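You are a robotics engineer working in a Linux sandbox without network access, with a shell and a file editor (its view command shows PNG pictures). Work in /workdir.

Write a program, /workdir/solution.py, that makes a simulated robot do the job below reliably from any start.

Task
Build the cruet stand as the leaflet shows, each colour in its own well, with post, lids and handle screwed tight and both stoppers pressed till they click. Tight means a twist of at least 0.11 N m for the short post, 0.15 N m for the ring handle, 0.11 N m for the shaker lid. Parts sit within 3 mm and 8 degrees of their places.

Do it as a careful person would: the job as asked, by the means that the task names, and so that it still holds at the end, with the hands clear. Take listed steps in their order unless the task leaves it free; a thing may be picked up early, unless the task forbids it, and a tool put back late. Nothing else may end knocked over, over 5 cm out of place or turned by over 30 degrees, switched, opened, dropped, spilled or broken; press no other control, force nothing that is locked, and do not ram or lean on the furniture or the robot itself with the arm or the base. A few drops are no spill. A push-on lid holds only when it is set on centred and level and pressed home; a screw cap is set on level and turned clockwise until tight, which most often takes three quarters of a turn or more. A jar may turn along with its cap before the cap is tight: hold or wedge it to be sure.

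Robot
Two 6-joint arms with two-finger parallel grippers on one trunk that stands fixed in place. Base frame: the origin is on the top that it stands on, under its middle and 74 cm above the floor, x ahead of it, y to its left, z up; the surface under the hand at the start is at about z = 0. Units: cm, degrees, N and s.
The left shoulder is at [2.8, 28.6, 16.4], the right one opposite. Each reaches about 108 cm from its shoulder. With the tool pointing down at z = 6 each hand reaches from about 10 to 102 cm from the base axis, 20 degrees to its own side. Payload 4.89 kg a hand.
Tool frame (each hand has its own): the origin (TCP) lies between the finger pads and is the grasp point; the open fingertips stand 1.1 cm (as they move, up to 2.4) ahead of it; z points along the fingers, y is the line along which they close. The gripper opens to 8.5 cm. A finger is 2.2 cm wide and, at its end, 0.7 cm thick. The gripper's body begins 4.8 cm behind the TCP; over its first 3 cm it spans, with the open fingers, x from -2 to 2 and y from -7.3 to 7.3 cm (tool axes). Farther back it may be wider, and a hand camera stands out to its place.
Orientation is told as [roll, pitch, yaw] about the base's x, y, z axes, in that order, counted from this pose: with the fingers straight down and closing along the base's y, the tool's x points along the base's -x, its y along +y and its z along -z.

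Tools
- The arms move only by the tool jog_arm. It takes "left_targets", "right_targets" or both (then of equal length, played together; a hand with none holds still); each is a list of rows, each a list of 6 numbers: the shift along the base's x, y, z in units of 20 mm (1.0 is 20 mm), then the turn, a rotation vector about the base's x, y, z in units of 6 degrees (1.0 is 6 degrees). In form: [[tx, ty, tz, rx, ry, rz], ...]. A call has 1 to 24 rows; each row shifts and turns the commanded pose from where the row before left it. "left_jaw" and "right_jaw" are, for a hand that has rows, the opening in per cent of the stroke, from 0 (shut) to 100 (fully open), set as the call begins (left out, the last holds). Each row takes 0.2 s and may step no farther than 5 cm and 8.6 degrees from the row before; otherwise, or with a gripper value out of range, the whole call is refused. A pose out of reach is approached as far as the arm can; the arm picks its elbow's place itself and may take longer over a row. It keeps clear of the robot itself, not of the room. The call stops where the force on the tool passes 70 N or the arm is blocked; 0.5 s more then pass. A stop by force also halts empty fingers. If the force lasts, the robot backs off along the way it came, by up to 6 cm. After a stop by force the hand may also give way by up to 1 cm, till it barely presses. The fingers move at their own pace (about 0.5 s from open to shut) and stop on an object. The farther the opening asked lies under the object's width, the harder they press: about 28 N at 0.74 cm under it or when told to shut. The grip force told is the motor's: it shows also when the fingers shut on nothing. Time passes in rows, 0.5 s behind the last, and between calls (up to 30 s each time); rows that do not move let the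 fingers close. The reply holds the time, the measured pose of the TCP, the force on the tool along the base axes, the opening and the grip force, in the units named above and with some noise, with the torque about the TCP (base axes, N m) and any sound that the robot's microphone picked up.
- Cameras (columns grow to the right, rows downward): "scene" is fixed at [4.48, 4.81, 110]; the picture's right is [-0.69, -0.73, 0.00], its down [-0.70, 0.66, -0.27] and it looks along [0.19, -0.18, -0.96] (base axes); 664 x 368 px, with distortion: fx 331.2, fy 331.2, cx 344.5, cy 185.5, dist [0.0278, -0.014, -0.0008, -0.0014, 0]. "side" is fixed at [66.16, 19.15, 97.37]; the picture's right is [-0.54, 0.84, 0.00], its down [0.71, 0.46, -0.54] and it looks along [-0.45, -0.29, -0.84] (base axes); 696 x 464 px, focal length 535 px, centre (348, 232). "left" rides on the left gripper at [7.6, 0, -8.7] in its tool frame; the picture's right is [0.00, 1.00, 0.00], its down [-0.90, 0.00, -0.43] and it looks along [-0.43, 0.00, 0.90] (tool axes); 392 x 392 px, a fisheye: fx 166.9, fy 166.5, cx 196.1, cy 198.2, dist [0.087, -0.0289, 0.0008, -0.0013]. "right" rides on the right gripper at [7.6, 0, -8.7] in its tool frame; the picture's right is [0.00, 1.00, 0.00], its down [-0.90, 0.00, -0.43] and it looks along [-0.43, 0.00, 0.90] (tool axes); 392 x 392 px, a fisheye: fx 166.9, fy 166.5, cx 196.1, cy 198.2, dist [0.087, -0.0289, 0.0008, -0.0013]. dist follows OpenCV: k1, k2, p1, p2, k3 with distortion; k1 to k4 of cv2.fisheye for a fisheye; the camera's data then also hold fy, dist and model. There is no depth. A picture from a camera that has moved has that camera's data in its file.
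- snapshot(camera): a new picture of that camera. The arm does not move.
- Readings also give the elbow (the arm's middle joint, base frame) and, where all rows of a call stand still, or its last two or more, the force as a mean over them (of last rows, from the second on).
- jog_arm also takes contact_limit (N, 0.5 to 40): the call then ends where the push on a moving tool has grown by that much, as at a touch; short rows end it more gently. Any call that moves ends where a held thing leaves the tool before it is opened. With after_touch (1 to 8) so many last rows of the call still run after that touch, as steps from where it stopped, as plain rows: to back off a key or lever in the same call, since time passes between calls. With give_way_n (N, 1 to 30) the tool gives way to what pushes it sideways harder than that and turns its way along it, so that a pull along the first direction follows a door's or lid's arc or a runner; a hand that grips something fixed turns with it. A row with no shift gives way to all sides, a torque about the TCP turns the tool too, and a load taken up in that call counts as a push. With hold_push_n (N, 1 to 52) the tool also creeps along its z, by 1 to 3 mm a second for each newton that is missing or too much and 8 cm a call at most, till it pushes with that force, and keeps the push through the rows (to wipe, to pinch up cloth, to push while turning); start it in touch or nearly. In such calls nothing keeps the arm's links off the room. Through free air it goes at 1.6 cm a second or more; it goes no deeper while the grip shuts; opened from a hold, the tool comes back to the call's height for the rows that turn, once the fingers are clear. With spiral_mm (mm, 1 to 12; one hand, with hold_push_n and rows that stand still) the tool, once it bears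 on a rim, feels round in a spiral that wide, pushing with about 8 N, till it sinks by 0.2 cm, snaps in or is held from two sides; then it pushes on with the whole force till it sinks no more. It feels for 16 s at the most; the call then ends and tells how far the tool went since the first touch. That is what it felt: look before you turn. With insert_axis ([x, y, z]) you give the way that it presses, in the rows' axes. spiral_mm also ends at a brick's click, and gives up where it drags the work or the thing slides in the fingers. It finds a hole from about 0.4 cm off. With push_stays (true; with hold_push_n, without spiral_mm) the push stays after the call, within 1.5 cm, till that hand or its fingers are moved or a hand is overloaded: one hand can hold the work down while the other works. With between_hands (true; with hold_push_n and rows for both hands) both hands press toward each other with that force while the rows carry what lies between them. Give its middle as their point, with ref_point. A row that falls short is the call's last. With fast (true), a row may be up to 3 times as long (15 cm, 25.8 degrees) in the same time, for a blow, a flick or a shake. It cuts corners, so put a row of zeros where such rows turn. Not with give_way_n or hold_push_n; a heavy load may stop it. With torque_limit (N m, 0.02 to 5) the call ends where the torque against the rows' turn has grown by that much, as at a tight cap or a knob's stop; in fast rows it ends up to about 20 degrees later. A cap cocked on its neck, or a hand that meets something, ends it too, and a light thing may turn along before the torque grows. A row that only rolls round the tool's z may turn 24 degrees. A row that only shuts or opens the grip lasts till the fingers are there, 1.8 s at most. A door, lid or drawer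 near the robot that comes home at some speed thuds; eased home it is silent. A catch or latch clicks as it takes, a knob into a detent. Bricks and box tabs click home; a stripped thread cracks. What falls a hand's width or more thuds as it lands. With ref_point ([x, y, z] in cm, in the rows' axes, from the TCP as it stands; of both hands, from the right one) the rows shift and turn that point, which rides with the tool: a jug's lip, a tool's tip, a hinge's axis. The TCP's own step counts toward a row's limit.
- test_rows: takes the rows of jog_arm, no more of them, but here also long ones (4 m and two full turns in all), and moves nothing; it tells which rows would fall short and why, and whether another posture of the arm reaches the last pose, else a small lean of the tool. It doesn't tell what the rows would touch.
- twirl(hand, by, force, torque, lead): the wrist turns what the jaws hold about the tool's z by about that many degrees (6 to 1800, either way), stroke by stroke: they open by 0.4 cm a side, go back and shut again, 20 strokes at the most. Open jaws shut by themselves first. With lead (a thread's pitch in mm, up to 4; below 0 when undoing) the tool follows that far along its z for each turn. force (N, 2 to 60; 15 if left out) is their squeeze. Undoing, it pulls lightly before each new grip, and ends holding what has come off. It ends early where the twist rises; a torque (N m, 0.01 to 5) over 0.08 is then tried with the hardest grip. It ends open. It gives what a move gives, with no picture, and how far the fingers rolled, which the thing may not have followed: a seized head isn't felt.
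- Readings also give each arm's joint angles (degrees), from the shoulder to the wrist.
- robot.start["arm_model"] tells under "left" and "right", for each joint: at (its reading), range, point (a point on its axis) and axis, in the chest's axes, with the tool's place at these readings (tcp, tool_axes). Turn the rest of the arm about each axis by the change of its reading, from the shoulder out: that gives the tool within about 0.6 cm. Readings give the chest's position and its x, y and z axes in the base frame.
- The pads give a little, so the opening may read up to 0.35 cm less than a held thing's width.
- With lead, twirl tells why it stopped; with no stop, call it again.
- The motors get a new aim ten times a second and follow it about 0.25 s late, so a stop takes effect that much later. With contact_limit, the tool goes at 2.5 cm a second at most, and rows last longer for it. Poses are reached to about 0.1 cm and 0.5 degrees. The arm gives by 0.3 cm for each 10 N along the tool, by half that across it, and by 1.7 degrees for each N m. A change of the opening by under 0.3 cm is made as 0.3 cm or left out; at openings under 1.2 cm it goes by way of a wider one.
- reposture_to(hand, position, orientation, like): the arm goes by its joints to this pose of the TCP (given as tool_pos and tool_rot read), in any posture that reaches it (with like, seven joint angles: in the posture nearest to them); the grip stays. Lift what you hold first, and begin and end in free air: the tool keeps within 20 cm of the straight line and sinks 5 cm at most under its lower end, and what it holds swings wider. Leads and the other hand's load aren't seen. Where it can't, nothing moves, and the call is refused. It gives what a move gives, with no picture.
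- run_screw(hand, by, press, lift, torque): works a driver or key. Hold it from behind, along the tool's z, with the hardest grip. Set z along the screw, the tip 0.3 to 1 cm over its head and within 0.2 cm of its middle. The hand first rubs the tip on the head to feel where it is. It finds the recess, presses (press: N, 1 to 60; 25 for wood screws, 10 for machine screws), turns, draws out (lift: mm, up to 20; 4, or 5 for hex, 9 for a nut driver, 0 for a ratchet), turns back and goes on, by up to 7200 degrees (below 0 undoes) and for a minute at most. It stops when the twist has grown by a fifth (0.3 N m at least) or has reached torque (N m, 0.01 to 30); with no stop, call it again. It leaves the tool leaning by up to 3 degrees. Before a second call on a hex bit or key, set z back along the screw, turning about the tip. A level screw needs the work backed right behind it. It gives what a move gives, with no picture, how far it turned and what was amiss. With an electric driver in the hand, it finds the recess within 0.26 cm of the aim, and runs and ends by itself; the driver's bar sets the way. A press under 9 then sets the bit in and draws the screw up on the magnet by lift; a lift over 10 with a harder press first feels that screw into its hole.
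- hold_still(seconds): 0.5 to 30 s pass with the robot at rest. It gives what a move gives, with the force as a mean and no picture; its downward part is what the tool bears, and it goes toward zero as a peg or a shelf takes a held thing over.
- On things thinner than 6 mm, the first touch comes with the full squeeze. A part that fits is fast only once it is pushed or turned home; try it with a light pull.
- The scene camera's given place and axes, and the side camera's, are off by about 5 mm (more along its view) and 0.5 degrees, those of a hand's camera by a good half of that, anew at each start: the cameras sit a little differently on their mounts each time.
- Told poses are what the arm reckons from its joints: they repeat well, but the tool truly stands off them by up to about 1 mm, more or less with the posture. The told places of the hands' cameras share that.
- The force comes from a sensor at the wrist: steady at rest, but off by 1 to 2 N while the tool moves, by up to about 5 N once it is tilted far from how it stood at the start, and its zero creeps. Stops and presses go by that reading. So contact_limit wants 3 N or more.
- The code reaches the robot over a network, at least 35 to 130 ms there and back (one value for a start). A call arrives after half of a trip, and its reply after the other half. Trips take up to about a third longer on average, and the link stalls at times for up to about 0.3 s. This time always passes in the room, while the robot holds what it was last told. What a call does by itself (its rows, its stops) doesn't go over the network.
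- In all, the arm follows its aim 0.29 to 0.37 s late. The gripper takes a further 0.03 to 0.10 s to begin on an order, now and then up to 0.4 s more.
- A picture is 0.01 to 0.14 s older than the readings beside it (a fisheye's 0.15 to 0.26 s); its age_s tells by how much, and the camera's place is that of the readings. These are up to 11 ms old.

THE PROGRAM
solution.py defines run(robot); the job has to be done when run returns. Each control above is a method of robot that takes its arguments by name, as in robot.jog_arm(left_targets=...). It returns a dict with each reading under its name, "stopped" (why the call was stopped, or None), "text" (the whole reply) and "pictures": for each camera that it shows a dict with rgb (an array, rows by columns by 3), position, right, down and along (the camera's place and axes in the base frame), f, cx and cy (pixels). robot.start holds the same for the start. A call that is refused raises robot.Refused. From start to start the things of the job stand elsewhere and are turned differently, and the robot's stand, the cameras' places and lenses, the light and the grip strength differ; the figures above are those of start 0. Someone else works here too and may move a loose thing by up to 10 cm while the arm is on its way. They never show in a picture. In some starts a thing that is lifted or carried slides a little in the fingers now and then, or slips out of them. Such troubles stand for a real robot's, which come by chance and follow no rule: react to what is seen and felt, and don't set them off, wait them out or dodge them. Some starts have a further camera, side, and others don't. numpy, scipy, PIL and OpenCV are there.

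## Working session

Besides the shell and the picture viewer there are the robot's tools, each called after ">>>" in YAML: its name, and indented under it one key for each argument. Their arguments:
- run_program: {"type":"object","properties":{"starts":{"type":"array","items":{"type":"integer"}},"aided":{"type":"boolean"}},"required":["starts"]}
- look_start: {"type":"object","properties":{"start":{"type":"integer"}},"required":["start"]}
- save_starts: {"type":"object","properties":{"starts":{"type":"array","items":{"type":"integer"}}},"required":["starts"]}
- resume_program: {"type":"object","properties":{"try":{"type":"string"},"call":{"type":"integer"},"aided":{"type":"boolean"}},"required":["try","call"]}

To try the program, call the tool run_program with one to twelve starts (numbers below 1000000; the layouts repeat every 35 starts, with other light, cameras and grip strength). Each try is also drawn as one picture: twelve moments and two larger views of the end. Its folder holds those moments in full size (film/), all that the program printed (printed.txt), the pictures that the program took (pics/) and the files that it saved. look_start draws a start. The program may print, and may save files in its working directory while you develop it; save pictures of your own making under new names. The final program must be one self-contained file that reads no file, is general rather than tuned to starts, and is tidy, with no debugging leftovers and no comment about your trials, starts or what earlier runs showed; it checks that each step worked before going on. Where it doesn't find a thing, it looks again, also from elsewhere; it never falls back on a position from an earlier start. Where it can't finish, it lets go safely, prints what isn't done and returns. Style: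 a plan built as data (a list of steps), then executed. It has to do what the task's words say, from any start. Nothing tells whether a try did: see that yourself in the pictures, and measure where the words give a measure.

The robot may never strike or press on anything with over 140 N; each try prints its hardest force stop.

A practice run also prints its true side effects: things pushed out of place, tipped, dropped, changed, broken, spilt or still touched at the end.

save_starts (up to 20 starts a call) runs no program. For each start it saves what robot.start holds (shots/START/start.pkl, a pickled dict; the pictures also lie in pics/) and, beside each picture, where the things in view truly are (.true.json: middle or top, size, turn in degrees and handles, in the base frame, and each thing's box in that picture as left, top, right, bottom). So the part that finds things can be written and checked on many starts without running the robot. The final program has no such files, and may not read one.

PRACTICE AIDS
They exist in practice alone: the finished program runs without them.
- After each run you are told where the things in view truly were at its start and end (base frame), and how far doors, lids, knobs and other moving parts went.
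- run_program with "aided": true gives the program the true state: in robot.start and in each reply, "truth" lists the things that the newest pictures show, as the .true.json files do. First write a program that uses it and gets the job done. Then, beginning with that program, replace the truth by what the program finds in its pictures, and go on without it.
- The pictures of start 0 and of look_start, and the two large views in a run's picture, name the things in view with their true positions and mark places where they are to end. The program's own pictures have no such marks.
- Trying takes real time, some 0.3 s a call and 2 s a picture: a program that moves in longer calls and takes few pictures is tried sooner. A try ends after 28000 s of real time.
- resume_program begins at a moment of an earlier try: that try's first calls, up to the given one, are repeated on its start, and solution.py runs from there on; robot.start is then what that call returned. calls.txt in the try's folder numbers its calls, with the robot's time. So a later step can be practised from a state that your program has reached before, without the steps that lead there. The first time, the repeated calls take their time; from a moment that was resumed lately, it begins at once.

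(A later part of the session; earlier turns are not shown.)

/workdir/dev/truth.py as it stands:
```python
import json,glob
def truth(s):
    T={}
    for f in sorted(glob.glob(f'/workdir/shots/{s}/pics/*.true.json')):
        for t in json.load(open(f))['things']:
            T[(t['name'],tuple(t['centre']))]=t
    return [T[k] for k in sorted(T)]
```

```bash
cd /workdir && cat src/70_eyes.py
```

```text
# ----------------------------------------------------------------------------- looking

LOOKOUTS = ((26, 52), (50, 38), (44, 10), (22, 10), (6, 20))
LARGE = ('leaflet', 'foot', 'block', 'plate', 'vinegar', 'oil')


class Eyes:
    """Finds the things with the hands' cameras and keeps the cell's knowledge of them true."""

    def __init__(self, cell):
        self.cell, self.things = cell, cell.things
        self.mounts = {arm: Pose([0, 0, 0]) for arm in cell.arms}
        self.calibrated = set()
        self.stand_moved = False

    # -- taking pictures

    def shoot(self, arm, hide_load=True):
        arm.rest()
        picture = self.cell.robot.snapshot(camera=arm.side)['pictures'][arm.side]
        balls, solids = [], TRUNK + self.cell.pedestals
        for each in self.cell.arms:
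            own = each is arm
            hand = np.concatenate([finger_balls(each.width), palm_balls(each.width)[:-4 if own else None]])
            balls.append(np.c_[each.pose(hand[:, :3]), hand[:, 3] + 0.15])
            balls.append(each.kin.chain(each.q[None])[2][0, :-8 if own else None] + [0, 0, 0, 0.6])
            if each.load and hide_load:
                solids = solids + [s.moved(each.load_pose) for s in each.load.kind.solids]
        view = View(picture, self.mounts[arm], np.concatenate(balls), solids)
        view.arm = arm
        if self.cell.outline is not None and hide_load:
            view.keep_to(self.cell.outline)
        return view

    def look_from(self, arm, eye):
        """A list with the view down from this place, or an empty one if the arm can't get there."""
        tilts = (0,) if arm.load else (25, 10)
        poses = [Pose(eye - R @ CAMERA, R) for R in (tool_axes(yaw, tilt) for tilt in tilts for yaw in YAWS)]
        room, q = arm.rate([[pose] for pose in poses], arm.width, cruising=True)
        cost = np.abs(q[:, 0] - arm.q).sum(1) + 80 * (np.arange(len(poses)) // len(YAWS))
        for i in [i for i in np.argsort(cost) if room[i] > 0.3][:3]:
            if arm.travel(poses[i]):
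                return [self.shoot(arm)]
        return []

    def first_views(self):
        """Views that need no swing of a shoulder, which could sweep over a part not yet seen."""
        views = []
        for arm in self.cell.arms:
            arm.shift(UP * max(1.0, 34 - arm.pose.p[2]))
        for arm in self.cell.arms:
            swing, mirror = arm.q[0], arm.kin.mirror
            for radius, tilt in ((42, 5), (20, 25)):
                place = arm.kin.base + (heading(swing) * radius + heading(swing + 90) * arm.kin.side) * mirror
                arm.travel(Pose(at_height(place, 33), tool_axes(swing * mirror[1], tilt)))
                views.append(self.shoot(arm))
        return views

    def views_of_table(self, shift=0.0):
        views = []
        for arm in self.cell.arms:
            arm.other.park(self.cell.parkings(arm.other)[0])
            for x, y in LOOKOUTS:
                views += self.look_from(arm, np.array([x + shift, (shift - y) * arm.kin.mirror[1], 41.0]))
        return views

    def views_round(self, place):
        views = []
        for arm in sorted(self.cell.arms, key=lambda a: np.linalg.norm(place - a.kin.base) + 30 * bool(a.load)):
            if len(views) < 2:
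                arm.other.park(self.cell.parkings(arm.other)[0])
                for angle in (60, 180, 300):
                    views += self.look_from(arm, at_height(place + heading(angle) * 9, 37))
        return views

    # -- finding things

    def masks(self, views, *shown):
        return [view.clear_of([t for t in self.things.values() if t not in shown]) for view in views]

    def ways_of(self, thing, deck=None):
        """How a thing may rest on the table, or on a deck."""
        ways = thing.kind.resting_ways(thing.kind in self.cell.fallen)
        if deck is None:
            return ways
        in_well = [Pose(UP * WELL_FLOOR)] * (thing.name in WELLS)
        return [way.shifted(UP * deck.solids()[0].skin(0)[:, 2].max()) for way in ways] + in_well

    def identify(self, views, things, centre=(35, 0), reach=70, deck=None):
        """Places these things anew; the one that explains the most of the pictures is placed first."""
        hope, fresh, beneath = {}, {}, [deck, self.cell.foot] if deck is self.cell.deck else [deck]
        for thing in things:
            thing.pose, hope[thing] = None, 1.3 * sum(s.area for s in thing.kind.solids)
        while hope:
            thing = max(hope, key=hope.get)
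            if thing not in fresh:
                masks, ways = self.masks(views, *beneath), self.ways_of(thing, deck)
                fresh[thing] = best_match(views, masks, guesses(views, masks, thing.kind, ways, centre, reach))
                hope[thing] = fresh[thing].gain if fresh[thing] else 0
                continue
            if hope.pop(thing) > 1 and fresh[thing].quality > 0.3:
                thing.pose, fresh = fresh[thing].pose, {}

    def match_again(self, views, thing, reach=1.2, swing=15):
        """Matches the thing, or the whole stand if it is the foot, near its recorded pose."""
        group = self.cell.stand if thing is self.cell.foot else [thing]
        solids = [s.moved(thing.pose.inverse()) for member in group for s in member.solids()]
        figure = Figure(Kind(solids) if len(group) > 1 else thing.kind, thing.pose)
        return best_match(views, self.masks(views, *group), [Match(figure, figure.middle, reach, 0, swing)])

    def survey(self):
        views = self.first_views()
        self.identify(views, [self.things[name] for name in LARGE])
        views += self.views_of_table()
        outline = table_outline(views)
        for view in views:
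            view.keep_to(outline)
        self.identify(views, self.things.values())
        if self.cell.foot.pose is None:
            raise Trouble('the foot is not in sight')
        self.cell.outline, self.cell.wall = outline, outline[:, 0].max()
        self.calibrate()
        for view in views:
            view.camera = view.told @ self.mounts[view.arm]
        self.identify(views, [t for t in self.things.values() if t is not self.cell.foot and t.kind is not LEAFLET])

    def loose(self):
        return [t for t in self.things.values() if t.pose is not None and not t.fitted and t.kind is not LEAFLET]

    def search(self):
        """Looks for what is missing: round where it was, over the whole table, and, if it fell, on other things."""
        if self.stand_moved:
            self.find_stand()
        for thing in self.cell.missing:
            if thing.pose is None and thing.last is not None:
                near = [t for t in self.cell.missing if t.last is not None and np.linalg.norm(t.last - thing.last) < 25]
                self.identify(self.views_round(thing.last), near, thing.last, 26)
        for shift in (0.0, 5.0):
            if any(thing.kind not in (LEAFLET, BLOCK) for thing in self.cell.missing):
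                self.identify(self.views_of_table(shift), self.cell.missing)
            for deck in (self.cell.deck, self.things['block']):
                fallen = [thing for thing in self.cell.missing if thing.kind in self.cell.fallen]
                if fallen and deck.pose is not None:
                    self.identify([view.over(deck) for view in self.views_round(deck.pose.p)], fallen, deck.pose.p, 11, deck)

    def review(self):
        """Places the stand and every loose thing anew."""
        self.find_stand()
        self.identify(self.views_of_table(), [t for t in self.loose() if not t.perched] + self.cell.missing)

    def lose(self, *things):
        for thing in things:
            if thing.fitted:
                self.stand_moved = True
            else:
                thing.last, thing.pose = thing.pose.p, None
        raise Trouble(f'no longer in its place: {", ".join(thing.name for thing in things)}')

    def doubt(self, view, part, match):
        """Gives up the plan for a part that this view shows to rest in another way than was thought."""
        rivals = [Match(Figure(part.kind, rest), part.middle, 2.5) for rest in self.ways_of(part)]
        rival = best_match([view], self.masks([view], part), rivals)
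        alike = rival.pose.R[:, 2] @ match.pose.R[:, 2] > 0.9
        if not alike and min(rival.seen, match.seen) > 0.85 and rival.quality > 0.5 and rival.gain > 1.2 * max(match.gain, 0) + 0.5:
            part.pose = rival.pose
            raise Trouble(f'the {part.name} does not rest as it seemed to')

    def check(self, arm, place, part=None, view=None):
        """Makes sure that the things round a place are still there. True if the part was among those seen."""
        view, gone, seen = view or self.shoot(arm), [], []
        for thing in [thing for thing in self.loose() if not thing.perched] + [self.cell.foot]:
            middle = thing.middle
            sight, top = view.camera.p - middle, max(t.top for t in (self.cell.stand if thing.fitted else [thing]))
            if np.linalg.norm((middle - place)[:2]) < 20 and sight[2] > 0.8 * np.hypot(*sight[:2]) and view.camera.p[2] > 1.3 * top + 2:
                match = self.match_again([view], thing)
                if thing is part and thing.kind.rolls:
                    self.doubt(view, thing, match)
                drift = np.linalg.norm(match.pose(UP * thing.kind.height / 2) - middle)
                if match.quality < -0.1 or drift > 1.5:
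                    gone += [thing] * bool(self.match_again([view], thing, 0, 0).seen > 0.5)
                elif match.quality > 0.25 and match.seen > (0.15 if thing is part else 0.6) and not thing.fitted:
                    thing.pose = match.pose
                    seen.append(thing)
        if gone:
            self.lose(*gone)
        return part in seen

    def look_over(self, arm, part):
        views = self.look_from(arm, at_height(part.middle, self.cell.cruise + 15))
        return any(self.check(arm, part.middle, part, view) for view in views)

    # -- measuring the stand

    def calibrate(self):
        """Finds how each camera sits on its hand, from views of the foot's edges with the wrist turned all round."""
        foot = self.cell.foot
        for arm in [arm for arm in self.cell.arms if arm not in self.calibrated]:
            arm.other.park(self.cell.parkings(arm.other)[0])
            swing, views = arm.joints([Pose(foot.pose.p + UP * 16, DOWN)])[0, 0], []
            for roll, offset in ((-135, [0, 4, 16]), (-45, [5, -4, 20]), (45, [0, -4, 20]), (135, [5, 4, 16])):
                R = tool_axes((np.nan_to_num(swing) - roll) * arm.kin.mirror[1])
                if arm.travel(Pose(foot.pose.p + R @ DOWN @ offset, R)):
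                    views.append(self.shoot(arm))
            if len(views) > 2:
                masks = self.masks(views, foot)
                fit = FOOT_RIM.fit(views, masks, foot.pose, (3, 3, 0, 0, 0, 9), self.mounts[arm], 1.3)
                if fit.close < 0.75 * fit.in_sight or fit.close < 40:
                    self.lose(foot)
                for view in views:
                    view.camera = view.told @ fit.mount
                foot.pose = max(fit.pose, fit.pose.turned(UP, 180), key=lambda p: well_contrast(views, masks, p))
                self.mounts[arm] = fit.mount
                self.calibrated.add(arm)
        if not self.calibrated:
            raise Trouble('no hand gets a close view of the foot')

    def fit_stand(self, views, ignore=0.0):
        """Corrects the stand's pose, if by more than `ignore`, by its upper edges. False if the views leave it open."""
        if not views:
            return False
        top = self.cell.deck
        fit = (PLATE_RIM if top.kind is PLATE else FOOT_RIM).fit(views, self.masks(views, self.cell.foot, top), top.pose)
        if not fit.agrees and fit.in_sight > 20:
            self.lose(self.cell.foot)
        firm = fit.agrees and fit.play < 0.075
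        if firm and fit.pose.distance(top.pose) > ignore:
            self.cell.move_stand(top.pose, fit.pose)
        return firm

    def measure_stand(self, arm, ignore=0.0):
        view = self.shoot(arm)
        firm = self.fit_stand([view], ignore)
        self.check(arm, self.cell.foot.pose.p, view=view)
        return firm

    def look_at_stand(self):
        """Measures the stand from straight above, with the nearer hand."""
        place = self.cell.foot.pose.p
        for arm in sorted(self.cell.arms, key=lambda a: np.linalg.norm(place - a.pose.p)):
            if self.fit_stand(self.look_from(arm, at_height(place, self.cell.cruise + 13))):
                return

    def find_stand(self):
        foot = self.cell.foot
        views = self.views_round(foot.pose.p)
        match = self.match_again(views, foot, 13, 50) if views else None
        if not match or match.quality < 0.4:
            raise Trouble('the stand is not in sight')
        self.cell.move_stand(foot.pose, match.pose)
        self.fit_stand(views)
        self.stand_moved = False

    def measure_plate(self, arm):
        """Corrects how the plate is turned in the fingers."""
        view = self.shoot(arm, hide_load=False)
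        fit = PLATE_RIM.fit([view], [view.free], arm.load_pose, slack=(0.1, 0.1, 0.1, 1, 1, 9))
        if fit.close < 40:
            raise Trouble('the plate does not hang as it was taken')
        arm.hold = arm.pose.inverse() @ arm.load_pose.turned(UP, wrap(fit.pose.yaw - arm.load_pose.yaw))
```

```bash
cd /workdir && cat src/30_parts.py && cat dev/harness.py
```

```text
# ----------------------------------------------------------------------------- the parts

def drum(radius, low, high, colour='grey'):
    return Solid(Pose([0, 0, (low + high) / 2]), [radius, (high - low) / 2], colour)


def slab(length, width, low, high, colour='grey'):
    return box([-length / 2, length / 2], [-width / 2, width / 2], [low, high], colour)


@dataclass
class Grip:
    pose: Pose              # of the tool, in the part's frame
    width: float
    play: float = 1.3       # how much wider the fingers come down
    cost: float = 0.0
    erects: bool = True     # the part can be stood upright in this grip
    spin: float = 0.0       # about a round part's axis, which brings the hand to the side that is up when it lies

    @property
    def opening(self):
        return self.width + self.play

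    @property
    def hold(self):
        return self.pose.inverse() @ Pose([0, 0, 0], turn(UP, self.spin))


@dataclass(eq=False)
class Kind:
    """A part's shape in its own frame: z up as it is fitted, the origin under its middle."""
    solids: list
    width: float = 0.0      # between the pads, gripped from above
    tips: float = 0.0       # where the fingertips are then
    top: float = 0.0        # the upper end of what the pads may take in a slanted grip
    rolls: bool = False     # it is round and may lie on its side
    stands: bool = True     # it can stand upright on the table
    shifts: tuple = (-1, 1, 1.65)    # how far along the lying part the fingers may move to find room
    mouth: int = 0          # the open end (1 upper, -1 lower) of a part whose outline is the same either way up
    more_grips: tuple = ()
    holes: tuple = ()
    look: tuple = ()        # what is compared with the pictures, if not the solids

    @property
    def height(self):
        return float(max(s.skin(0)[:, 2].max() for s in self.solids))

    @property
    def axis_height(self):
        """Of the part lying on its side."""
        return max(self.width / 2, 0.5)

    @property
    def on_head(self):
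        return Pose(UP * self.height, DOWN)

    def resting_ways(self, fallen):
        """The ways of resting on a level top that pictures can tell apart."""
        ways = [Pose([0, 0, 0])] * self.stands + [self.on_head] * (fallen and self is STOPPER)
        return ways + [on_side(UP * self.axis_height, 0)] * (self.rolls and (fallen or self.height > self.width))

    def top_grip(self, yaw):
        return Pose(UP * (self.tips + fingertip(self.width)), tool_axes(yaw))

    def slanted_grip(self, yaw, slant, depth, flip):
        """The tool leans toward `yaw` by `slant`; a corner of the pads passes the axis by `depth`."""
        R = tool_axes(yaw + 180, -slant) if flip else tool_axes(yaw, slant)
        sin, cos = np.sin(np.radians(slant)), np.cos(np.radians(slant))
        z = max(self.top - depth * max(cos, 0) / sin, 0.3 + 2.2 * sin)
        tip = UP * (z - 1.1 * sin) - heading(yaw) * (depth - 1.1 * abs(cos))
        return Pose(tip - R[:, 2] * fingertip(self.width), R)

    def end_grip(self, lean, side):
        """Of the lying part, by its two ends."""
        R = turn(UP, lean) @ np.array([[side, 0, 0], [0, 0, -1], [0, side, 0]])
        sin, cos, above = abs(np.sin(np.radians(lean))), np.cos(np.radians(lean)), min(self.axis_height - 0.25, 1.0)
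        inset = min(above / (sin + cos), 1.1) if lean else 1.1
        tip = UP * self.height / 2 + R[:, 2] * (above - inset * sin) / cos - R[:, 0] * np.sign(R[1, 0]) * (inset - 1.1)
        return Pose(tip - R[:, 2] * fingertip(self.height), R)

    def grips(self, way):
        """Every way to take the part, upright (1), lying (0) or on its head (-1), just to move it."""
        found, flips, depth = [], (False, True), min(self.axis_height - 0.25, 1.3)
        if way > 0:
            found += [Grip(self.top_grip(yaw), self.width) for yaw in YAWS]
            for yaw, (slant, depth), flip in itertools.product(YAWS, ((25, 1.3), (45, 1.3), (60, 1.3), (50, 0.6)), flips):
                found.append(Grip(self.slanted_grip(yaw, slant, depth, flip), self.width, cost=0.008 * slant + 1.3 - depth))
        elif way < 0:
            for yaw, slant, flip in itertools.product(YAWS, (40, 55), flips):
                pose = self.on_head @ self.slanted_grip(90 - yaw, slant, depth, flip)
                found.append(Grip(pose, self.width, erects=False, spin=yaw))
        else:
            for shift, slant, flip in itertools.product([0, *self.shifts], (30, 45, 60, 70, 90, 115, 135), flips):
                erects = self.stands and slant <= 70 and not shift
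                cost = 0.008 * abs(slant - (50 if erects else 90)) + 0.4 * min(abs(shift), 1.65)
                pose = self.slanted_grip(90, slant, depth, flip).shifted(UP * shift)
                found.append(Grip(pose, self.width, cost=cost, erects=erects))
            for shift, lean, side in itertools.product((0, -0.5, 0.5, -0.95, 0.95), (0, 25, -25, 45, -45), (1, -1)):
                if self.height < STROKE - 1.2 and shift * lean <= 0:
                    cost = 0.4 + 0.008 * abs(lean) + 0.8 * abs(shift)
                    found.append(Grip(self.end_grip(lean, side).shifted([shift, 0, 0]), self.height, cost=cost, erects=False))
            found += self.more_grips
        return found + [replace(grip, play=0.7, cost=grip.cost + 0.7) for grip in found]


def ring_pinch(angle):
    """Of the lying handle, with one finger inside the ring and one outside."""
    ring = Pose(UP * RING_HEIGHT, turn([0, 1, 0], angle))
    tool = Pose([0, fingertip(1.15) - 0.3, RING_RADIUS - 0.23], [[1, 0, 0], [0, 0, -1], [0, 1, 0]])
    return [Grip(ring @ tool.turned([0, 1, 0], flip), 1.15, cost=1.0, erects=False) for flip in (0, 180)]


def shaker(colour):
    return Kind([drum(1.7, 0, 6.0, colour), drum(1.3, 6.0, 7.0, colour)], 3.4, 4.5, 5.4, True)


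def cruet(colour):
    return Kind([drum(2.5, 0, 7.6, colour), drum(1.9, 7.6, 9.0, colour), drum(1.25, 9.0, 11.8, colour)],
                5.0, 5.6, 6.8, True)


# Where the leaflet puts each vessel, in the frame of the foot: x, y and the radius of the plate's hole.
WELLS = {'cup': (0.0, 4.1, 1.48), 'pepper': (3.18, -3.58, 1.78), 'salt': (-3.18, -3.58, 1.78),
         'vinegar': (5.28, 2.2, 2.58), 'oil': (-5.28, 2.2, 2.58)}
FOOT_TOP, WELL_FLOOR, PLATE_SEAT, PLATE_TOP, STUD_TOP = 2.0, 1.2, 4.6, 4.9, 7.4
LENGTH, WIDTH, CORNER = 17.6, 12.4, 1.0
RING_HEIGHT, RING_RADIUS = 12.0, 1.9
RING = [[RING_RADIUS * np.sin(a), 0, RING_HEIGHT + RING_RADIUS * np.cos(a)] for a in np.linspace(0, 2 * np.pi, 11)]

LEAFLET = Kind([Solid(Pose([7.7, 0, 12.9], turn([0, 1, 0], 30)), [0.6, 22.0, 15.6]),
                box([4, 21], [-22, 22], [0, 6]), box([12, 21], [-22, 22], [0, 20])],
               look=(box([0, 5], [-21, 21], [0, 0.1], 'white'), box([-2.5, 0], [-24, 24], [0, 0.1], 'mat'),
                     box([0, 3], [21.5, 24], [0, 0.1], 'mat'), box([0, 3], [-24, -21.5], [0, 0.1], 'mat')))
FOOT = Kind([slab(LENGTH, WIDTH, 0, FOOT_TOP, 'wood'), drum(0.3, FOOT_TOP, 3.2)])
BLOCK = Kind([slab(16.0, 5.6, 0, 2.4, 'wood')], tips=0.8)
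PLATE = Kind([slab(LENGTH, WIDTH, 0, 0.3), drum(1.0, 0.3, 1.8)], 2.0, 0.55, 1.8, holes=tuple(WELLS.values()))
POST = Kind([drum(0.9, 0, 2.6), drum(0.3, 2.6, 5.4)], 1.75, 0.6, 2.55, True)
CUP = Kind([drum(1.4, 0, 6.2, 'blue')], 2.8, 4.4, 5.2, True, mouth=1)
LID = Kind([drum(1.64, 0, 1.7)], 3.28, 0.3, 1.3, True, shifts=(), mouth=-1)
STOPPER = Kind([drum(0.68, 0, 1.3, 'wood'), drum(1.25, 1.3, 3.3, 'white')], 2.5, 1.55, 3.2, True)
HANDLE = Kind([drum(0.65, 0, 2.2), drum(0.38, 2.2, RING_HEIGHT - RING_RADIUS)]
              + [rod(a, b, 0.34) for a, b in zip(RING, RING[1:])], 0.68, 10.1, 7.0, True, False, (-2.2, 2.4),
              more_grips=tuple(grip for angle in range(-90, 91, 45) for grip in ring_pinch(angle)))

# Large things come first: they are looked for in this order.
KINDS = {'leaflet': LEAFLET, 'foot': FOOT, 'block': BLOCK, 'plate': PLATE, 'vinegar': cruet('red'),
         'oil': cruet('yellow'), 'cup': CUP, 'pepper': shaker('black'), 'salt': shaker('white'), 'handle': HANDLE,
         'lid 1': LID, 'lid 2': LID, 'stopper 1': STOPPER, 'stopper 2': STOPPER, 'post': POST}


def on_side(place, yaw):
    """The pose of a part that lies with its top toward `yaw`, its own y pointing up."""
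    z = heading(yaw)
    return Pose(place, np.stack([np.cross(UP, z), UP, z], 1))


class Thing:
    def __init__(self, name):
        self.name, self.kind = name, KINDS[name]
        self.pose = None        # in the base frame; None while it is unknown or in a hand
        self.last = None        # where it was when it went missing
        self.fitted = False     # it is part of the stand

    @property
    def way(self):
        """1 upright, 0 lying, -1 on its head."""
        return round(self.pose.R[2, 2])

    @property
    def perched(self):
        """It rests on another thing."""
        return min(self.pose.p[2], self.pose(UP * self.kind.height)[2]) > 0.6 + self.kind.axis_height * (self.way == 0)

    @property
    def middle(self):
        return self.pose(UP * self.kind.height / 2)

    @property
    def top(self):
        return max(s.skin(0)[:, 2].max() for s in self.solids())

    def solids(self):
        return [] if self.pose is None else [s.moved(self.pose) for s in self.kind.solids]

    def balls(self, pose=Pose([0, 0, 0])):
        """Balls that cover the part in a pose."""
        balls = []
        for s in self.kind.solids:
            if len(s.half) == 2:
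                r, h = s.half
                reach = max(h - r / 2, 0)
                balls.append(beads(s.pose(-UP * reach), s.pose(UP * reach), r * 1.1, 1 + int(2 * reach / max(r, 1))))
            else:
                for y in (-1, 0, 1):
                    balls.append(beads(s.pose(s.half * [-1, y, 0]), s.pose(s.half * [1, y, 0]), 1.0, 7))
        balls = np.concatenate(balls)
        return np.c_[pose(balls[:, :3]), balls[:, 3]]
# ---- dev harness
import os,json,pickle,time,sys
exec(open('/workdir/dev/aid.py').read().split('def take_truth')[0])
np.set_printoptions(precision=2,suppress=True,linewidth=170)
CFG=json.load(open('/workdir/tmp/cfg.json'))
class Proxy:
    def __init__(s,robot,n=0): s.r=robot; s.n=n; s.start=robot.start; s.Refused=robot.Refused; s.truth={}; s.clock=0; s.f=open('trace.txt','w',buffering=1); s.last=None; s.B=None; s.e=None
    def __getattr__(s,name):
        f=getattr(s.r,name)
        def call(**kw):
            s.n+=1; r=f(**kw); s.clock=r.get('clock',s.clock)
            if name=='snapshot': s.last=r.get('truth'); s.on_snap(r,kw)
            if 'left the tool' in str(r.get('stopped')): print('   LEFT',s.n,sys._getframe(3).f_code.co_name,sys._getframe(4).f_code.co_name,sys._getframe(5).f_code.co_name,[r[h+'_tool_pos'] for h in('left','right') if h+'_targets' in kw])
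            if name=='test_rows' and 'short' in r['text']: s.f.write(f"{s.n} TEST {r['text'][:500]!r}\n")
            if name=='jog_arm' and ('reach' in r['text'] or r['stopped'] and 'asked' not in r['stopped']): s.f.write(f"{s.n} STOP {r['stopped']} {[l for l in r['text'].splitlines() if 'reach' in l]} q{r['left_joint angles']} {r['right_joint angles']}\n")
            if name=='jog_arm':
                h='left' if 'left_targets' in kw else 'right'
                ex=['TOUCH' if 'changed by as' in l else l[-110:] for l in r['text'].split('\n') if not l.startswith(('left','right','chest','clock','stops so far'))]
                st=[]; fr=sys._getframe(2)
                while fr and len(st)<8 and fr.f_code.co_name!='carry_out': st.append(fr.f_code.co_name); fr=fr.f_back
                s.f.write(f"{s.n} {s.clock:.0f} {'<'.join([x for x in st[1:] if x not in('go','shift','g')][:3])} {h[0]} {r[h+'_tool_pos']} {r[h+'_tool_rot']} w{r[h+'_width']} F{r[h+'_wrist_force']} T{r[h+'_wrist_torque']} {ex or ''}\n")
                B=s.B; arm=B and B.cell.arms[h=='right']
                if arm and arm.load and CFG.get('watch') and 'truth' in r:
                    s.n+=1; s.last=s.r.snapshot(camera=h)['truth']; arm.read(r); e=true_of(s,arm.load,arm.load_pose,True)
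                    if s.e is None or s.e[0] is not arm.load: s.e=(arm.load,np.zeros(4))
                    if e is not None: e[:3]=(e[:3]@arm.pose.R).round(1)
                    if e is None or s.e[1] is None or np.abs(e-s.e[1])[:3].max()>.3 or abs(e[3]-s.e[1][3])>2.5:
                        if e is not None or s.e[1] is not None: print('   SLIDE',s.n,'t%.0f'%s.clock,arm.load.name,[x for x in st[1:] if x not in('go','shift','g')][:2],'z%.1f'%arm.pose.p[2],'w',arm.width,s.e[1],'->',e)
                        s.e=(arm.load,e)
                elif arm and not arm.load and not arm.other.load: s.e=None
                for l in ex:
                    if 'heard' in l and 'snap' not in l: print('   ',s.n,l)
            return r
        return call
    def on_snap(s,r,kw):
        fr=sys._getframe(3); s.f.write(f"{s.n} snap {kw['camera']} {fr.f_code.co_name}\n")
def true_of(P,th,pose,raw=False):
    n=th.name.split()[0]; L=[t for t in (P.last or []) if TRUE_NAMES.get(t['name'])==n]
    if not L or pose is None: return None
    c=pose(UP*th.kind.height/2); t=min(L,key=lambda t:np.linalg.norm(c-t['centre']))
    if raw: return np.r_[np.array(t['centre'])-c,t['tilt']-np.degrees(np.arccos(np.clip(pose.R[2,2],-1,1)))].round(1)
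    return f"{th.name} err{c-np.array(t['centre'])} tilt{t['tilt']} dyaw{wrap(pose.yaw-t['yaw']):.0f}"
def pk(p): return None if p is None else (p.p,p.R)
def up(p): return None if p is None else Pose(*p)
def dump(B):
    c=B.cell
    return dict(things={n:{k:(pk(v) if k=='pose' else v) for k,v in vars(t).items() if k not in('kind','name')} for n,t in B.things.items()},outline=c.outline,wall=c.wall,cruise=c.cruise,fallen=[n for n,t in B.things.items() if t.kind in c.fallen],
        mounts=[pk(B.eyes.mounts[a]) for a in c.arms],cal=[a in B.eyes.calibrated for a in c.arms],model=c.robot.start['arm_model'])
def restore(B,D):
    c=B.cell; c.outline,c.wall,c.cruise=D['outline'],D['wall'],D['cruise']
    c.fallen={KINDS[n] for n in D.get('fallen',())}
    for n,d in D['things'].items():
        for k,v in d.items(): setattr(B.things[n],k,up(v) if k=='pose' else v)
    for a,m,k in zip(c.arms,D['mounts'],D['cal']):
        B.eyes.mounts[a]=up(m)
        if k: B.eyes.calibrated.add(a)
def hook(cls,name,after):
    f=getattr(cls,name)
    def g(s,*a,**k):
        r=f(s,*a,**k); after(s,r,*a,**k); return r
    setattr(cls,name,g)
_carry_out,_run=carry_out,run
def run(robot):
    global Builder,carry_out,PLAN
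    first=0; D=None; P=Proxy(robot)
    if 'arm_model' not in robot.start or robot.start['clock']>0 or CFG.get('fresh'):
        t,first=CFG['resume']; D=pickle.load(open(f'/workdir/runs/{t}/state{first}.pkl','rb'))
        if not CFG.get('fresh'): P.n=D['n']; robot.start['arm_model']=D['model']
    def log(*a): P.f.write('# '+' '.join(map(str,a))+'\n')
    def shot(s,v,arm,*a,**k):
        if P.last:
            for e in s.cell.arms:
                if e.load: log('inhand',true_of(P,e.load,e.load_pose))
    hook(Eyes,'shoot',shot)
    VI=open('views.pkl','wb'); vinit=View.__init__
    def vi(s,picture,mount,balls,solids):
        vinit(s,picture,mount,balls,solids); fr=sys._getframe(1); st=[]
        while fr and fr.f_code.co_name!='carry_out': st.append(fr.f_code.co_name); fr=fr.f_back
        pickle.dump(dict(n=P.n,picture=picture,mount=pk(mount),balls=balls,solids=[(pk(x.pose),x.half) for x in solids],truth=P.last,stack=st,
            things={n:(pk(t.pose),t.fitted) for n,t in P.B.things.items()}),VI); VI.flush()
    View.__init__=vi
    hook(Arm,'rest',lambda a,r: np.linalg.norm(a.aim.p-a.pose.p)>.13 and log('AIMOFF',a.aim.p-a.pose.p))
    hook(Eyes,'check',lambda s,r,arm,place,part=None,view=None: part and log('check',r,true_of(P,part,part.pose)))
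    hook(Eyes,'match_again',lambda s,m,views,th,*a: log('  match',th.name,'q%.2f s%.2f'%(m.quality,m.seen),(m.pose.p-th.pose.p)[:2]) if m.quality<.45 or np.linalg.norm(m.pose.p-th.pose.p)>.5 else 0)
    hook(Rim,'fit',lambda s,r,views,masks,pose,*a,**k: log('rim',len(views),r.pose.p-pose.p,'dyaw %.1f close %d/%d play %.2f'%(wrap(r.pose.yaw-pose.yaw),r.close,r.in_sight,r.play)))
    hook(Eyes,'measure_stand',lambda s,r,arm,*a,**k: log('stand',true_of(P,s.cell.foot,s.cell.foot.pose),true_of(P,s.cell.plate,s.cell.plate.pose)))
    hook(Builder,'screw_tight',lambda s,r,*a: log('twist',r))
    hook(Builder,'press_on',lambda s,r,*a: log('press height %.2f'%r))
    hook(Arm,'slid',lambda a,r,d: print('    slid',P.n,a.load.name,'%.2f'%d))
    init=Builder.__init__
    def binit(s,r):
        init(s,r); P.B=s
        if D: restore(s,D)
    Builder.__init__=binit
    import builtins,traceback; TB=[]
    def pr(*a,**k):
        e=sys.exc_info()[1]; log('PRINT',*a); builtins.print(*a,**k)
        if e is not None and not isinstance(e,Trouble):
            tb=traceback.format_exc()[-600:]
            if tb not in TB: builtins.print(tb)
            TB.append(tb)
            if TB.count(tb)>1: raise SystemExit
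    globals()['print']=pr
    hook(Handler,'feel_way_up',lambda s,r,part: log('felt',r,true_of(P,part,part.pose),part.way))
    import random; rnd=random.Random(time.time()); DROP=set(rnd.sample(CFG['drop'][1],CFG['drop'][0])) if 'drop' in CFG else set()
    fol=Arm.follow
    def follow(s,legs,goal,opening):
        if s.load and s.load.name in DROP and np.linalg.norm(s.pose.p-goal.p)>6:
            DROP.discard(s.load.name); q=np.concatenate(legs); ps=s.poses(q); d=np.r_[0,np.cumsum([a.distance(b) for a,b in zip(ps,ps[1:])])]
            k=int(np.clip(np.searchsorted(d,rnd.uniform(0,.9)*d[-1]),2,len(q)-2)); fol(s,[q[:k]],ps[k-1],None); part=s.load; part.last=s.load_pose.p; s.load=s.hold=None
            rest=ps[k-1].line_to(ps[min(k+5,len(q)-1)],3,7); s.jog(rest+rest[-1:]*3,min(s.width+1.0,STROKE)); s.grip(0); s.cell.fallen.add(part.kind)
            s.rest(); P.n+=1; T=P.r.snapshot(camera=s.side)['truth']; c=s.cell.foot.pose.p
            print('   DROP',P.n,part.name,part.last.round(),'stand',c[:2].round(),'->',[(t['centre'],t['tilt']) for t in T if TRUE_NAMES.get(t['name'])==part.name.split()[0]])
            raise Trouble('dropped')
        fol(s,legs,goal,opening)
    Arm.follow=follow
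    full=PLAN; PLAN=full[first:CFG.get('stop',99)]; marks=[]
    def carry_out(b,step):
        k=full.index(step); d=dump(b); d['n']=P.n; pickle.dump(d,open(f'state{k}.pkl','wb')); log('STEP',k,step.aim); marks.append(f'{k}:{P.n}')
        if CFG.get('do'): exec(CFG["do"],{**globals(),"B":b,"P":P}); return False
        return _carry_out(b,step)
    t0=time.time()
    try: _run(P)
    finally: print('calls',*marks,'end',P.n,'robot %d s real %d s'%(P.clock,time.time()-t0))
```

```bash
cd /workdir && cat dev/mock.py | head -220; cat dev/tr.sh; ls runs | tail -20
```

```text
"""Offline dry run of the planner: mock.py first last [seed] [-v]"""
import sys,pickle,time,os
os.environ['OPENBLAS_NUM_THREADS']='1'
sys.path[:0]=['/workdir/dev']
import glob
open('/workdir/tmp/mocksrc.py','w').write(SRC:='\n'.join(open(f).read() for f in sorted(glob.glob('/workdir/src/*.py'))))
exec(compile(SRC,'/workdir/tmp/mocksrc.py','exec'))
TERMS='slack fingers palm links palmlow wristlow ped pedfing wristself other self1 self2 cruise hand'.split()
def why(arm,poses,opening,**k):
    q=poses if isinstance(poses,np.ndarray) else arm.joints(poses); r=arm.room(q,opening,**k)
    if r.min()<-.5 and arm.kin.slack(q).min()<1: return 'slack %.0f'%arm.kin.slack(q).min()
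    g=arm.gaps(q,opening,**k).min(1); i=g.argmin(); s=f'{TERMS[i]} {g[i]:.1f}'
    if i in(1,2,3,13):
        p,R_,L=arm.kin.chain(q); b={1:carried(finger_balls(opening),p,R_),3:L}.get(i); b=carried(palm_balls(opening),p,R_) if b is None else b
        d={n:clearance(b,t.solids()).min() for n,t in arm.cell.things.items() if t.pose is not None and not(i==1 and t in k.get('spare',()))}; d['trunk']=clearance(b,TRUNK).min(); d['wall']=clearance(b,arm.cell.solids()[3:4]).min()
        s+=' '+min(d,key=d.get)
    return s
exec(open('/workdir/dev/aid.py').read().split('def take_truth')[0])
from truth import truth
np.set_printoptions(precision=1,suppress=True,linewidth=170)
V='-v' in sys.argv
LOG=[]
class R:
    Refused=KeyError
    def __init__(s,k): s.start=pickle.load(open(f'/workdir/shots/{k}/start.pkl','rb'))
def jog(s,poses,opening=None,**o):
    if opening is not None: s.width=opening
    if poses:
        s.aim=s.pose=poses[-1]; s.q=s.joints([s.pose])[0]
        assert np.isfinite(s.q).all(),'out of reach'
    if s.load: s.width=s.span
    return False
Arm.jog=jog; Arm.accepted=lambda *a:True
def touch(s,depth,*a,**k):
    if s.load: s.shift(-UP*max(0,depth-1))
    return True
Arm.touch=touch
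def close_on(s,arm,part,hold,w):
    arm.load,arm.hold,part.pose=part,hold,None; arm.width=arm.span=w
Handler.close_on=close_on
_grip=Arm.grip
def grip(s,o):
    _grip(s,o)
    if o==0 and s.other.load and s.other.load.kind is HANDLE: s.width=HANDLE.width
Builder.shut_on=lambda *a:0
Arm.grip=grip
_pd=Handler.put_down
def put_down(s,arm,places):
    p=arm.load; _pd(s,arm,places); LOG.append(f"{p.name}>{arm.side[0]}{'ILU'[p.way+1]}{'e'*int(abs(arm.span-p.kind.width)>.1)}({p.pose.p[0]:.0f},{p.pose.p[1]:.0f})")
Handler.put_down=put_down
STAT=[]
_fol=Arm.follow
def follow(s,legs,goal,opening):
    if s.load:
        c=np.array([(p@s.hold)(UP*s.load.kind.height/2) for p in s.poses(np.concatenate(legs))]); l=s.cell.foot.pose.inverse()(c)
        over=((np.abs(l[:,:2])<[LENGTH/2+1.5,WIDTH/2+1.5]).all(1))[1:]; d=np.linalg.norm(np.diff(c[:,:2],axis=0),axis=1)
        STAT.append((s.load.name.split()[0],c[:,2].max()-s.load.kind.height/2,d[over].sum(),d.sum()))
    _fol(s,legs,goal,opening)
Arm.follow=follow
class FakeView: pass
Eyes.shoot=lambda s,arm,**k:FakeView()
Eyes.check=lambda *a,**k:True
Eyes.measure_stand=Eyes.measure_plate=Eyes.fit_stand=lambda *a,**k:True
def feel_in(s,arm,aim,seat,*a): arm.go(arm.tool_for(Pose(at_height(aim.p,seat.rest),aim.R)))
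Builder.feel_in=feel_in
def screw(s,*a): return iter(())
Builder.screw=screw; Builder.screw_tight=lambda *a:1
def press_on(s,arm,part,seat,*a): s.cell.heard='heard: snap'; s.n=0; return seat.home
Builder.press_on=press_on
def twist(s,arm): s.n=getattr(s,'n',0)+1; return 0.2*(getattr(s,'t',0) and 1)
def lid(s,lid,shaker): arm=s.set_on(lid,shaker.name,LID_SEAT); arm.grip(4.3); arm.rise()
for st in PLAN:
    if st.action is Builder.screw_lid: st.action=lid
def setup(cell,k,seed):
    T=truth(k); cnt={}
    for t in T:
        n=TRUE_NAMES.get(t['name'])
        if n in('lid','stopper'): cnt[n]=cnt.get(n,0)+1; n=f'{n} {cnt[n]}'
        if t['tilt']>45 and n in('oil','salt'): t['yaw']+=-90 if k==22 else 90
        if n in cell.things: cell.things[n].pose=true_pose(t)
    ys=[t.pose.p[1] for t in cell.things.values() if t.pose]; w=cell.things['leaflet'].pose.p[0]+21
    y0,y1=min(min(ys)-10,-50),max(max(ys)+10,50)
    cell.outline=np.array([[-10,y0],[w,y0],[w,y1],[-10,y1]],float); cell.wall=w
    rng=np.random.default_rng(seed*100+k)
    for t in cell.things.values():
        if not seed or t.pose is None or t.kind in(LEAFLET,BLOCK) or rng.random()>.3: continue
        for _ in range(20):
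            P=t.pose.shifted(heading(rng.uniform(0,360))*rng.uniform(3,10))
            if t.kind.rolls and rng.random()<.4: P=on_side(at_height(P.p,t.kind.axis_height),rng.uniform(0,360))
            pts=np.concatenate([s.moved(P).skin(0) for s in t.kind.solids])
            if min(s.distance(pts).min() for s in cell.solids([t])+cell.pedestals)>1 and min(s.moved(P).distance(np.array([o.pose.p for o in cell.solids([t])])).min() for s in t.kind.solids)>1 and inside(cell.outline,pts).min()>1: t.pose=P; break
def one(k,seed,stop=99):
    LOG.clear(); B=Builder(R(k)); t0=time.time()
    def survey():
        c=B.cell
        for arm in c.arms: arm.shift(UP*max(1.0,34-arm.pose.p[2]))
        setup(c,k,seed); n=len(B.eyes.views_of_table())
        if n<8: LOG.append(f'views{n}')
        miss=[t.name for t in c.missing]
        if miss: LOG.append(f'missing{miss}')
    B.eyes.survey=survey; B.eyes.search=B.eyes.review=lambda:None
    res='ok'
    import io,contextlib
    out=io.StringIO()
    for i,step in enumerate(PLAN):
        if i==stop: return B
        if any(B.things[n].pose is None for n in step.parts): continue
        with contextlib.redirect_stdout(out): good=carry_out(B,step)
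        if not good: res=f'FAIL {i}'; break
    msgs=list(dict.fromkeys(l.split(': ',1)[-1] for l in out.getvalue().splitlines()))
    extra=[x for x in LOG if not (x.startswith(('post','stopper')) and 'U(' in x and sum(y.split('>')[0]==x.split('>')[0] for y in LOG)==1)]
    if res!='ok' or msgs or V or len(extra)>5: print(k,seed,res,'%ds'%(time.time()-t0),' '.join(extra[:9]),msgs or '',flush=True)
    return B,res
if __name__=='__main__':
    a=[x for x in sys.argv[1:] if x!='-v']
    ks=range(int(a[0]),int(a[1])+1); seed=int(a[2]) if len(a)>2 else 0
    import multiprocessing as mp
    def f(k):
        STAT.clear()
        try: return one(k,seed)[1],STAT[:]
        except Exception as e:
            import traceback; print(k,'CRASH',traceback.format_exc()[-400:]); return 'crash',[]
    with mp.Pool(2) as p: r=p.map(f,ks,1)
    S=[x for _,s in r for x in s]; r=[x for x,_ in r]
    print('ok',r.count('ok'),'of',len(r))
    for n in dict.fromkeys(x[0] for x in S):
        a=np.array([x[1:] for x in S if x[0]==n]); print('%8s n%3d  z mean %.0f, >22: %d, >32: %d   over stand %.1f   length %.0f'%(n,len(a),a[:,0].mean(),(a[:,0]>22).sum(),(a[:,0]>32).sum(),a[:,1].mean(),a[:,2].mean()))
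#!/bin/bash
# tr.sh run first last [width]: compact trace
awk -v a=$2 -v b=$3 '{ if ($1+0>0) n=$1+0; if (n>=a && n<=b) print }' /workdir/runs/$1/trace.txt | grep -v 'look_from\|snap\|AIMOFF\|  match\|rest<shoot' | sed 's/approach<descend<come_down/down/; s/follow<follow<travel/travel/; s/, /,/g' | cut -c1-${4:-150}
049_start4
049_start9
050_start16
050_start4
051_start10
051_start12
051_start14
051_start15
051_start17
051_start18
051_start19
051_start9
052_start20
052_start21
052_start23
052_start24
052_start25
052_start26
052_start27
052_start28
```

```bash
cd /workdir && grep -n "STEP 13" -A 75 runs/052_start26/trace.txt | grep -v 'look_from\|snap\|AIMOFF\|  match\|rest<shoot' | cut -c1-190 | sed -n 1,48p; grep -h "inhand handle" runs/05[12]_*/trace.txt | awk '{$1="";$2="";$3="";print}' | head -50
```

```text
1187:# STEP 13 screw the ring handle onto the post
1188-1129 1718 follow<follow<travel l [28.52, 47.09, 20.4] [0.2, 24.8, 45.5] w0.0 F[1.4, 0.2, 0.9] T[0.04, 0.14, -0.06] 
1191-# check True handle err[-0.14  0.14 -0.1 ] tilt92 dyaw-1
1192-1133 1723 follow<follow<travel l [25.8, 44.98, 19.11] [0.2, 20.2, -30.5] w1.99 F[-0.2, 1.5, 0.6] T[-0.2, -0.02, 0.05] 
1195-# check True handle err[-0.14  0.02 -0.1 ] tilt92 dyaw-1
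1196-1136 1731 approach<descend<come_down l [25.82, 44.9, 4.81] [0.1, 20.2, -30.4] w1.99 F[-0.5, 0.3, 0.7] T[-0.06, -0.09, 0.01] 
1199-# check True handle err[-0.14  0.02 -0.1 ] tilt92 dyaw-1
1200-1139 1733 approach<descend<come_down l [25.72, 44.84, 4.69] [-0.1, 19.8, -31.0] w1.99 F[-0.3, 0.3, 1.2] T[-0.07, -0.07, 0.02] 
1201-1140 1735 approach<descend<come_down l [25.85, 44.92, 2.89] [0.1, 20.2, -31.0] w1.99 F[-0.5, 0.4, 1.4] T[-0.08, -0.11, 0.03] 
1202-1141 1736 grip<close_on<take l [25.86, 44.92, 2.89] [0.1, 20.3, -30.9] w0.8 F[-0.5, 0.5, 2.0] T[-0.1, -0.14, 0.04] 
1203-1142 1738 rise<hand_over<take_handle l [25.9, 44.93, 19.56] [0.1, 20.3, -31.0] w0.76 F[-1.0, 1.1, -0.3] T[-0.13, -0.13, 0.0] 
1204-1144 1744 follow<follow<travel l [26.29, -7.31, 25.12] [-0.8, -70.2, -164.0] w0.76 F[1.6, 1.5, 0.5] T[-0.02, -0.1, 0.1] 
1205-1145 1746 settle<hand_over<take_handle l [26.29, -7.31, 25.12] [-0.8, -70.2, -163.9] w0.76 F[1.8, 1.7, 0.5] T[-0.03, -0.07, 0.11] 
1206-1146 1747 settle<hand_over<take_handle l [26.36, -7.37, 25.1] [-0.8, -70.2, -163.9] w0.76 F[1.5, 1.9, 0.3] T[-0.04, -0.06, 0.15] 
1207-1148 1750 follow<follow<travel r [23.97, -8.01, 37.92] [-0.3, 0.1, -75.1] w2.6 F[-0.8, 0.3, 1.4] T[-0.03, -0.11, -0.04] 
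1208-1149 1754 approach<hand_over<take_handle r [24.01, -7.98, 30.96] [-0.3, 0.1, -75.1] w2.6 F[-0.2, 0.7, 1.4] T[-0.12, -0.05, -0.02] 
1209-1150 1755 grip<hand_over<take_handle r [23.83, -8.0, 30.95] [-1.0, 0.1, -75.1] w0.68 F[-6.1, 0.1, 2.6] T[-0.17, 0.28, -0.02] 
1210-1151 1758 grip<hand_over<take_handle l [26.7, -7.29, 25.15] [-0.6, -70.2, -164.4] w2.6 F[1.2, 2.1, 2.0] T[-0.03, -0.18, 0.18] 
1211-1152 1759 hand_over<take_handle<fetch l [32.72, -5.6, 27.58] [-0.6, -70.1, -164.4] w2.6 F[0.8, 1.4, 1.7] T[-0.02, -0.15, 0.09] 
1212-1153 1760 rise<carry<bring r [24.01, -7.99, 30.93] [-0.3, 0.1, -75.1] w0.68 F[-1.1, 0.5, 1.8] T[-0.09, -0.18, -0.03] 
1213-1155 1766 follow<follow<travel l [38.35, 41.97, 47.99] [-6.2, 5.2, 10.5] w2.6 F[0.7, 0.0, 0.3] T[0.04, 0.11, -0.01] 
1214-1156 1767 follow<follow<travel l [35.01, 45.93, 50.25] [-0.1, -0.1, 35.2] w2.6 F[0.6, 0.6, 1.1] T[-0.06, 0.11, 0.0] 
1215-1158 1773 follow<follow<travel r [40.66, 5.57, 29.63] [-0.5, -0.3, 100.3] w0.68 F[-0.8, 0.7, 1.3] T[-0.12, -0.12, -0.03] 
1216-1159 1775 follow<follow<travel r [43.77, 8.12, 29.48] [-1.0, -0.2, 133.3] w0.68 F[-1.0, 0.2, 1.4] T[-0.04, -0.17, -0.05] 
1220-# inhand handle err[-0.32 -0.45  0.  ] tilt2 dyaw1
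1221-# rim 1 [ 0.14 -0.02  0.  ] dyaw 0.1 close 52/52 play 0.04
1222-# stand foot err[-0.04  0.14  0.  ] tilt0 dyaw-0 plate err[ 0.06  0.04 -0.  ] tilt0 dyaw-0
1223-1162 1778 descend<gauge<feel_in r [43.42, 7.6, 29.44] [-1.0, -0.2, 133.2] w0.68 F[-0.5, 1.2, 1.3] T[-0.18, -0.07, -0.02] 
1224-1163 1782 approach<descend<gauge r [43.47, 7.62, 21.43] [-1.0, -0.2, 133.2] w0.68 F[-0.3, 0.6, 1.3] T[-0.11, -0.04, -0.01] 
1225-1164 1783 settle<probe<gauge r [43.39, 7.64, 21.0] [-0.9, 0.3, 133.7] w0.68 F[-0.3, 0.6, 1.5] T[-0.1, -0.02, 0.0] 
1226-1165 1784 settle<probe<gauge r [43.33, 7.75, 21.01] [-0.9, 0.3, 133.8] w0.68 F[-0.4, 0.2, 1.3] T[-0.03, -0.06, 0.0] 
1227-1166 1787 touch<probe<gauge r [43.33, 7.74, 20.02] [-0.9, 0.3, 133.7] w0.68 F[-0.1, 0.5, 1.8] T[-0.04, -0.04, -0.03] ['TOUCH']
1228-# PRINT     slid 1166 handle 0.13
1229-1167 1788 feel_in<set_on<screw_handle r [43.35, 7.75, 20.31] [-0.9, 0.3, 133.7] w0.68 F[-0.1, 1.1, 1.3] T[-0.18, -0.03, -0.01] 
1230-1168 1789 settle<probe<feel_in r [43.81, 8.04, 20.33] [-0.9, 0.3, 133.7] w0.68 F[-0.8, 0.2, 1.6] T[-0.03, -0.12, -0.04] 
1231-1169 1790 settle<probe<feel_in r [43.75, 8.16, 20.38] [-0.9, 0.3, 133.8] w0.68 F[-0.8, 0.0, 1.2] T[0.0, -0.12, -0.03] 
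1232-1170 1792 touch<probe<feel_in r [43.75, 8.14, 20.04] [-0.9, 0.3, 133.7] w0.68 F[-0.3, 0.6, 1.8] T[-0.12, -0.02, -0.02] ['TOUCH']
1233-1171 1792 feel_in<set_on<screw_handle r [43.75, 8.11, 20.29] [-0.9, 0.3, 133.7] w0.68 F[-0.2, 0.2, 0.8] T[-0.04, -0.04, -0.04] 
1234-1172 1794 settle<probe<feel_in r [43.91, 8.04, 20.35] [-0.9, 0.3, 133.7] w0.68 F[-0.7, 0.3, 1.1] T[-0.06, -0.08, -0.02] 
1235-1173 1795 settle<probe<feel_in r [43.88, 8.12, 20.34] [-0.9, 0.3, 133.8] w0.68 F[-0.7, 0.3, 1.3] T[-0.08, -0.1, -0.03] 
1236-1174 1796 touch<probe<feel_in r [43.87, 8.11, 20.03] [-0.9, 0.3, 133.7] w0.68 F[-1.0, 0.4, 2.1] T[-0.07, -0.16, -0.04] ['TOUCH']
1237-1175 1797 feel_in<set_on<screw_handle r [43.86, 8.1, 20.3] [-0.9, 0.3, 133.7] w0.68 F[-0.8, 0.1, 1.1] T[-0.01, -0.11, -0.02] 
1238-1176 1798 settle<probe<feel_in r [43.86, 8.1, 20.3] [-0.9, 0.3, 133.7] w0.68 F[-1.0, -0.1, 0.9] T[0.02, -0.14, -0.03] 
1239-1177 1800 settle<probe<feel_in r [43.79, 8.19, 20.38] [-0.9, 0.3, 133.7] w0.68 F[-0.5, 0.1, 0.7] T[0.0, -0.07, -0.03] 
1240-1178 1801 touch<probe<feel_in r [43.81, 8.16, 20.03] [-0.9, 0.3, 133.7] w0.68 F[-0.6, 0.3, 1.8] T[-0.05, -0.07, -0.03] ['TOUCH']
1241-1179 1802 feel_in<set_on<screw_handle r [43.82, 8.18, 20.3] [-0.9, 0.3, 133.7] w0.68 F[-0.2, 0.8, 1.5] T[-0.12, -0.04, -0.03] 
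1242-1180 1803 settle<probe<feel_in r [43.71, 8.12, 20.38] [-0.9, 0.3, 133.7] w0.68 F[-0.3, 0.5, 1.4] T[-0.09, -0.04, -0.03] 
1243-1181 1804 settle<probe<feel_in r [43.67, 8.2, 20.33] [-0.9, 0.3, 133.8] w0.68 F[-0.3, 0.2, 1.4] T[-0.05, -0.06, -0.04] 
   err[ 0.05 0.17 -0.11] tilt0 dyaw-0
   err[ 0.11 -0.08 0.07] tilt1 dyaw-0
   err[-0.01 0.13 -0.21] tilt0 dyaw-0
   err[0.04 0.1 0. ] tilt0 dyaw-1
   err[-0.04 0.01 -0.29] tilt1 dyaw-0
   err[ 0.07 -0.13 -0.19] tilt0 dyaw0
   err[ 0.06 0.22 -0.29] tilt1 dyaw0
   err[0.06 0.07 0.09] tilt2 dyaw-1
   err[-0.32 -0.45 0. ] tilt2 dyaw1
   err[-0.18 0.37 0.15] tilt90 dyaw0
   err[-0.1 0.04 -0.07] tilt92 dyaw0
   err[-0.12 -0.01 0.02] tilt2 dyaw0
   err[ 0.03 -0.09 -0.02] tilt1 dyaw0
   err[-0.01 0.03 -0.11] tilt1 dyaw0
```

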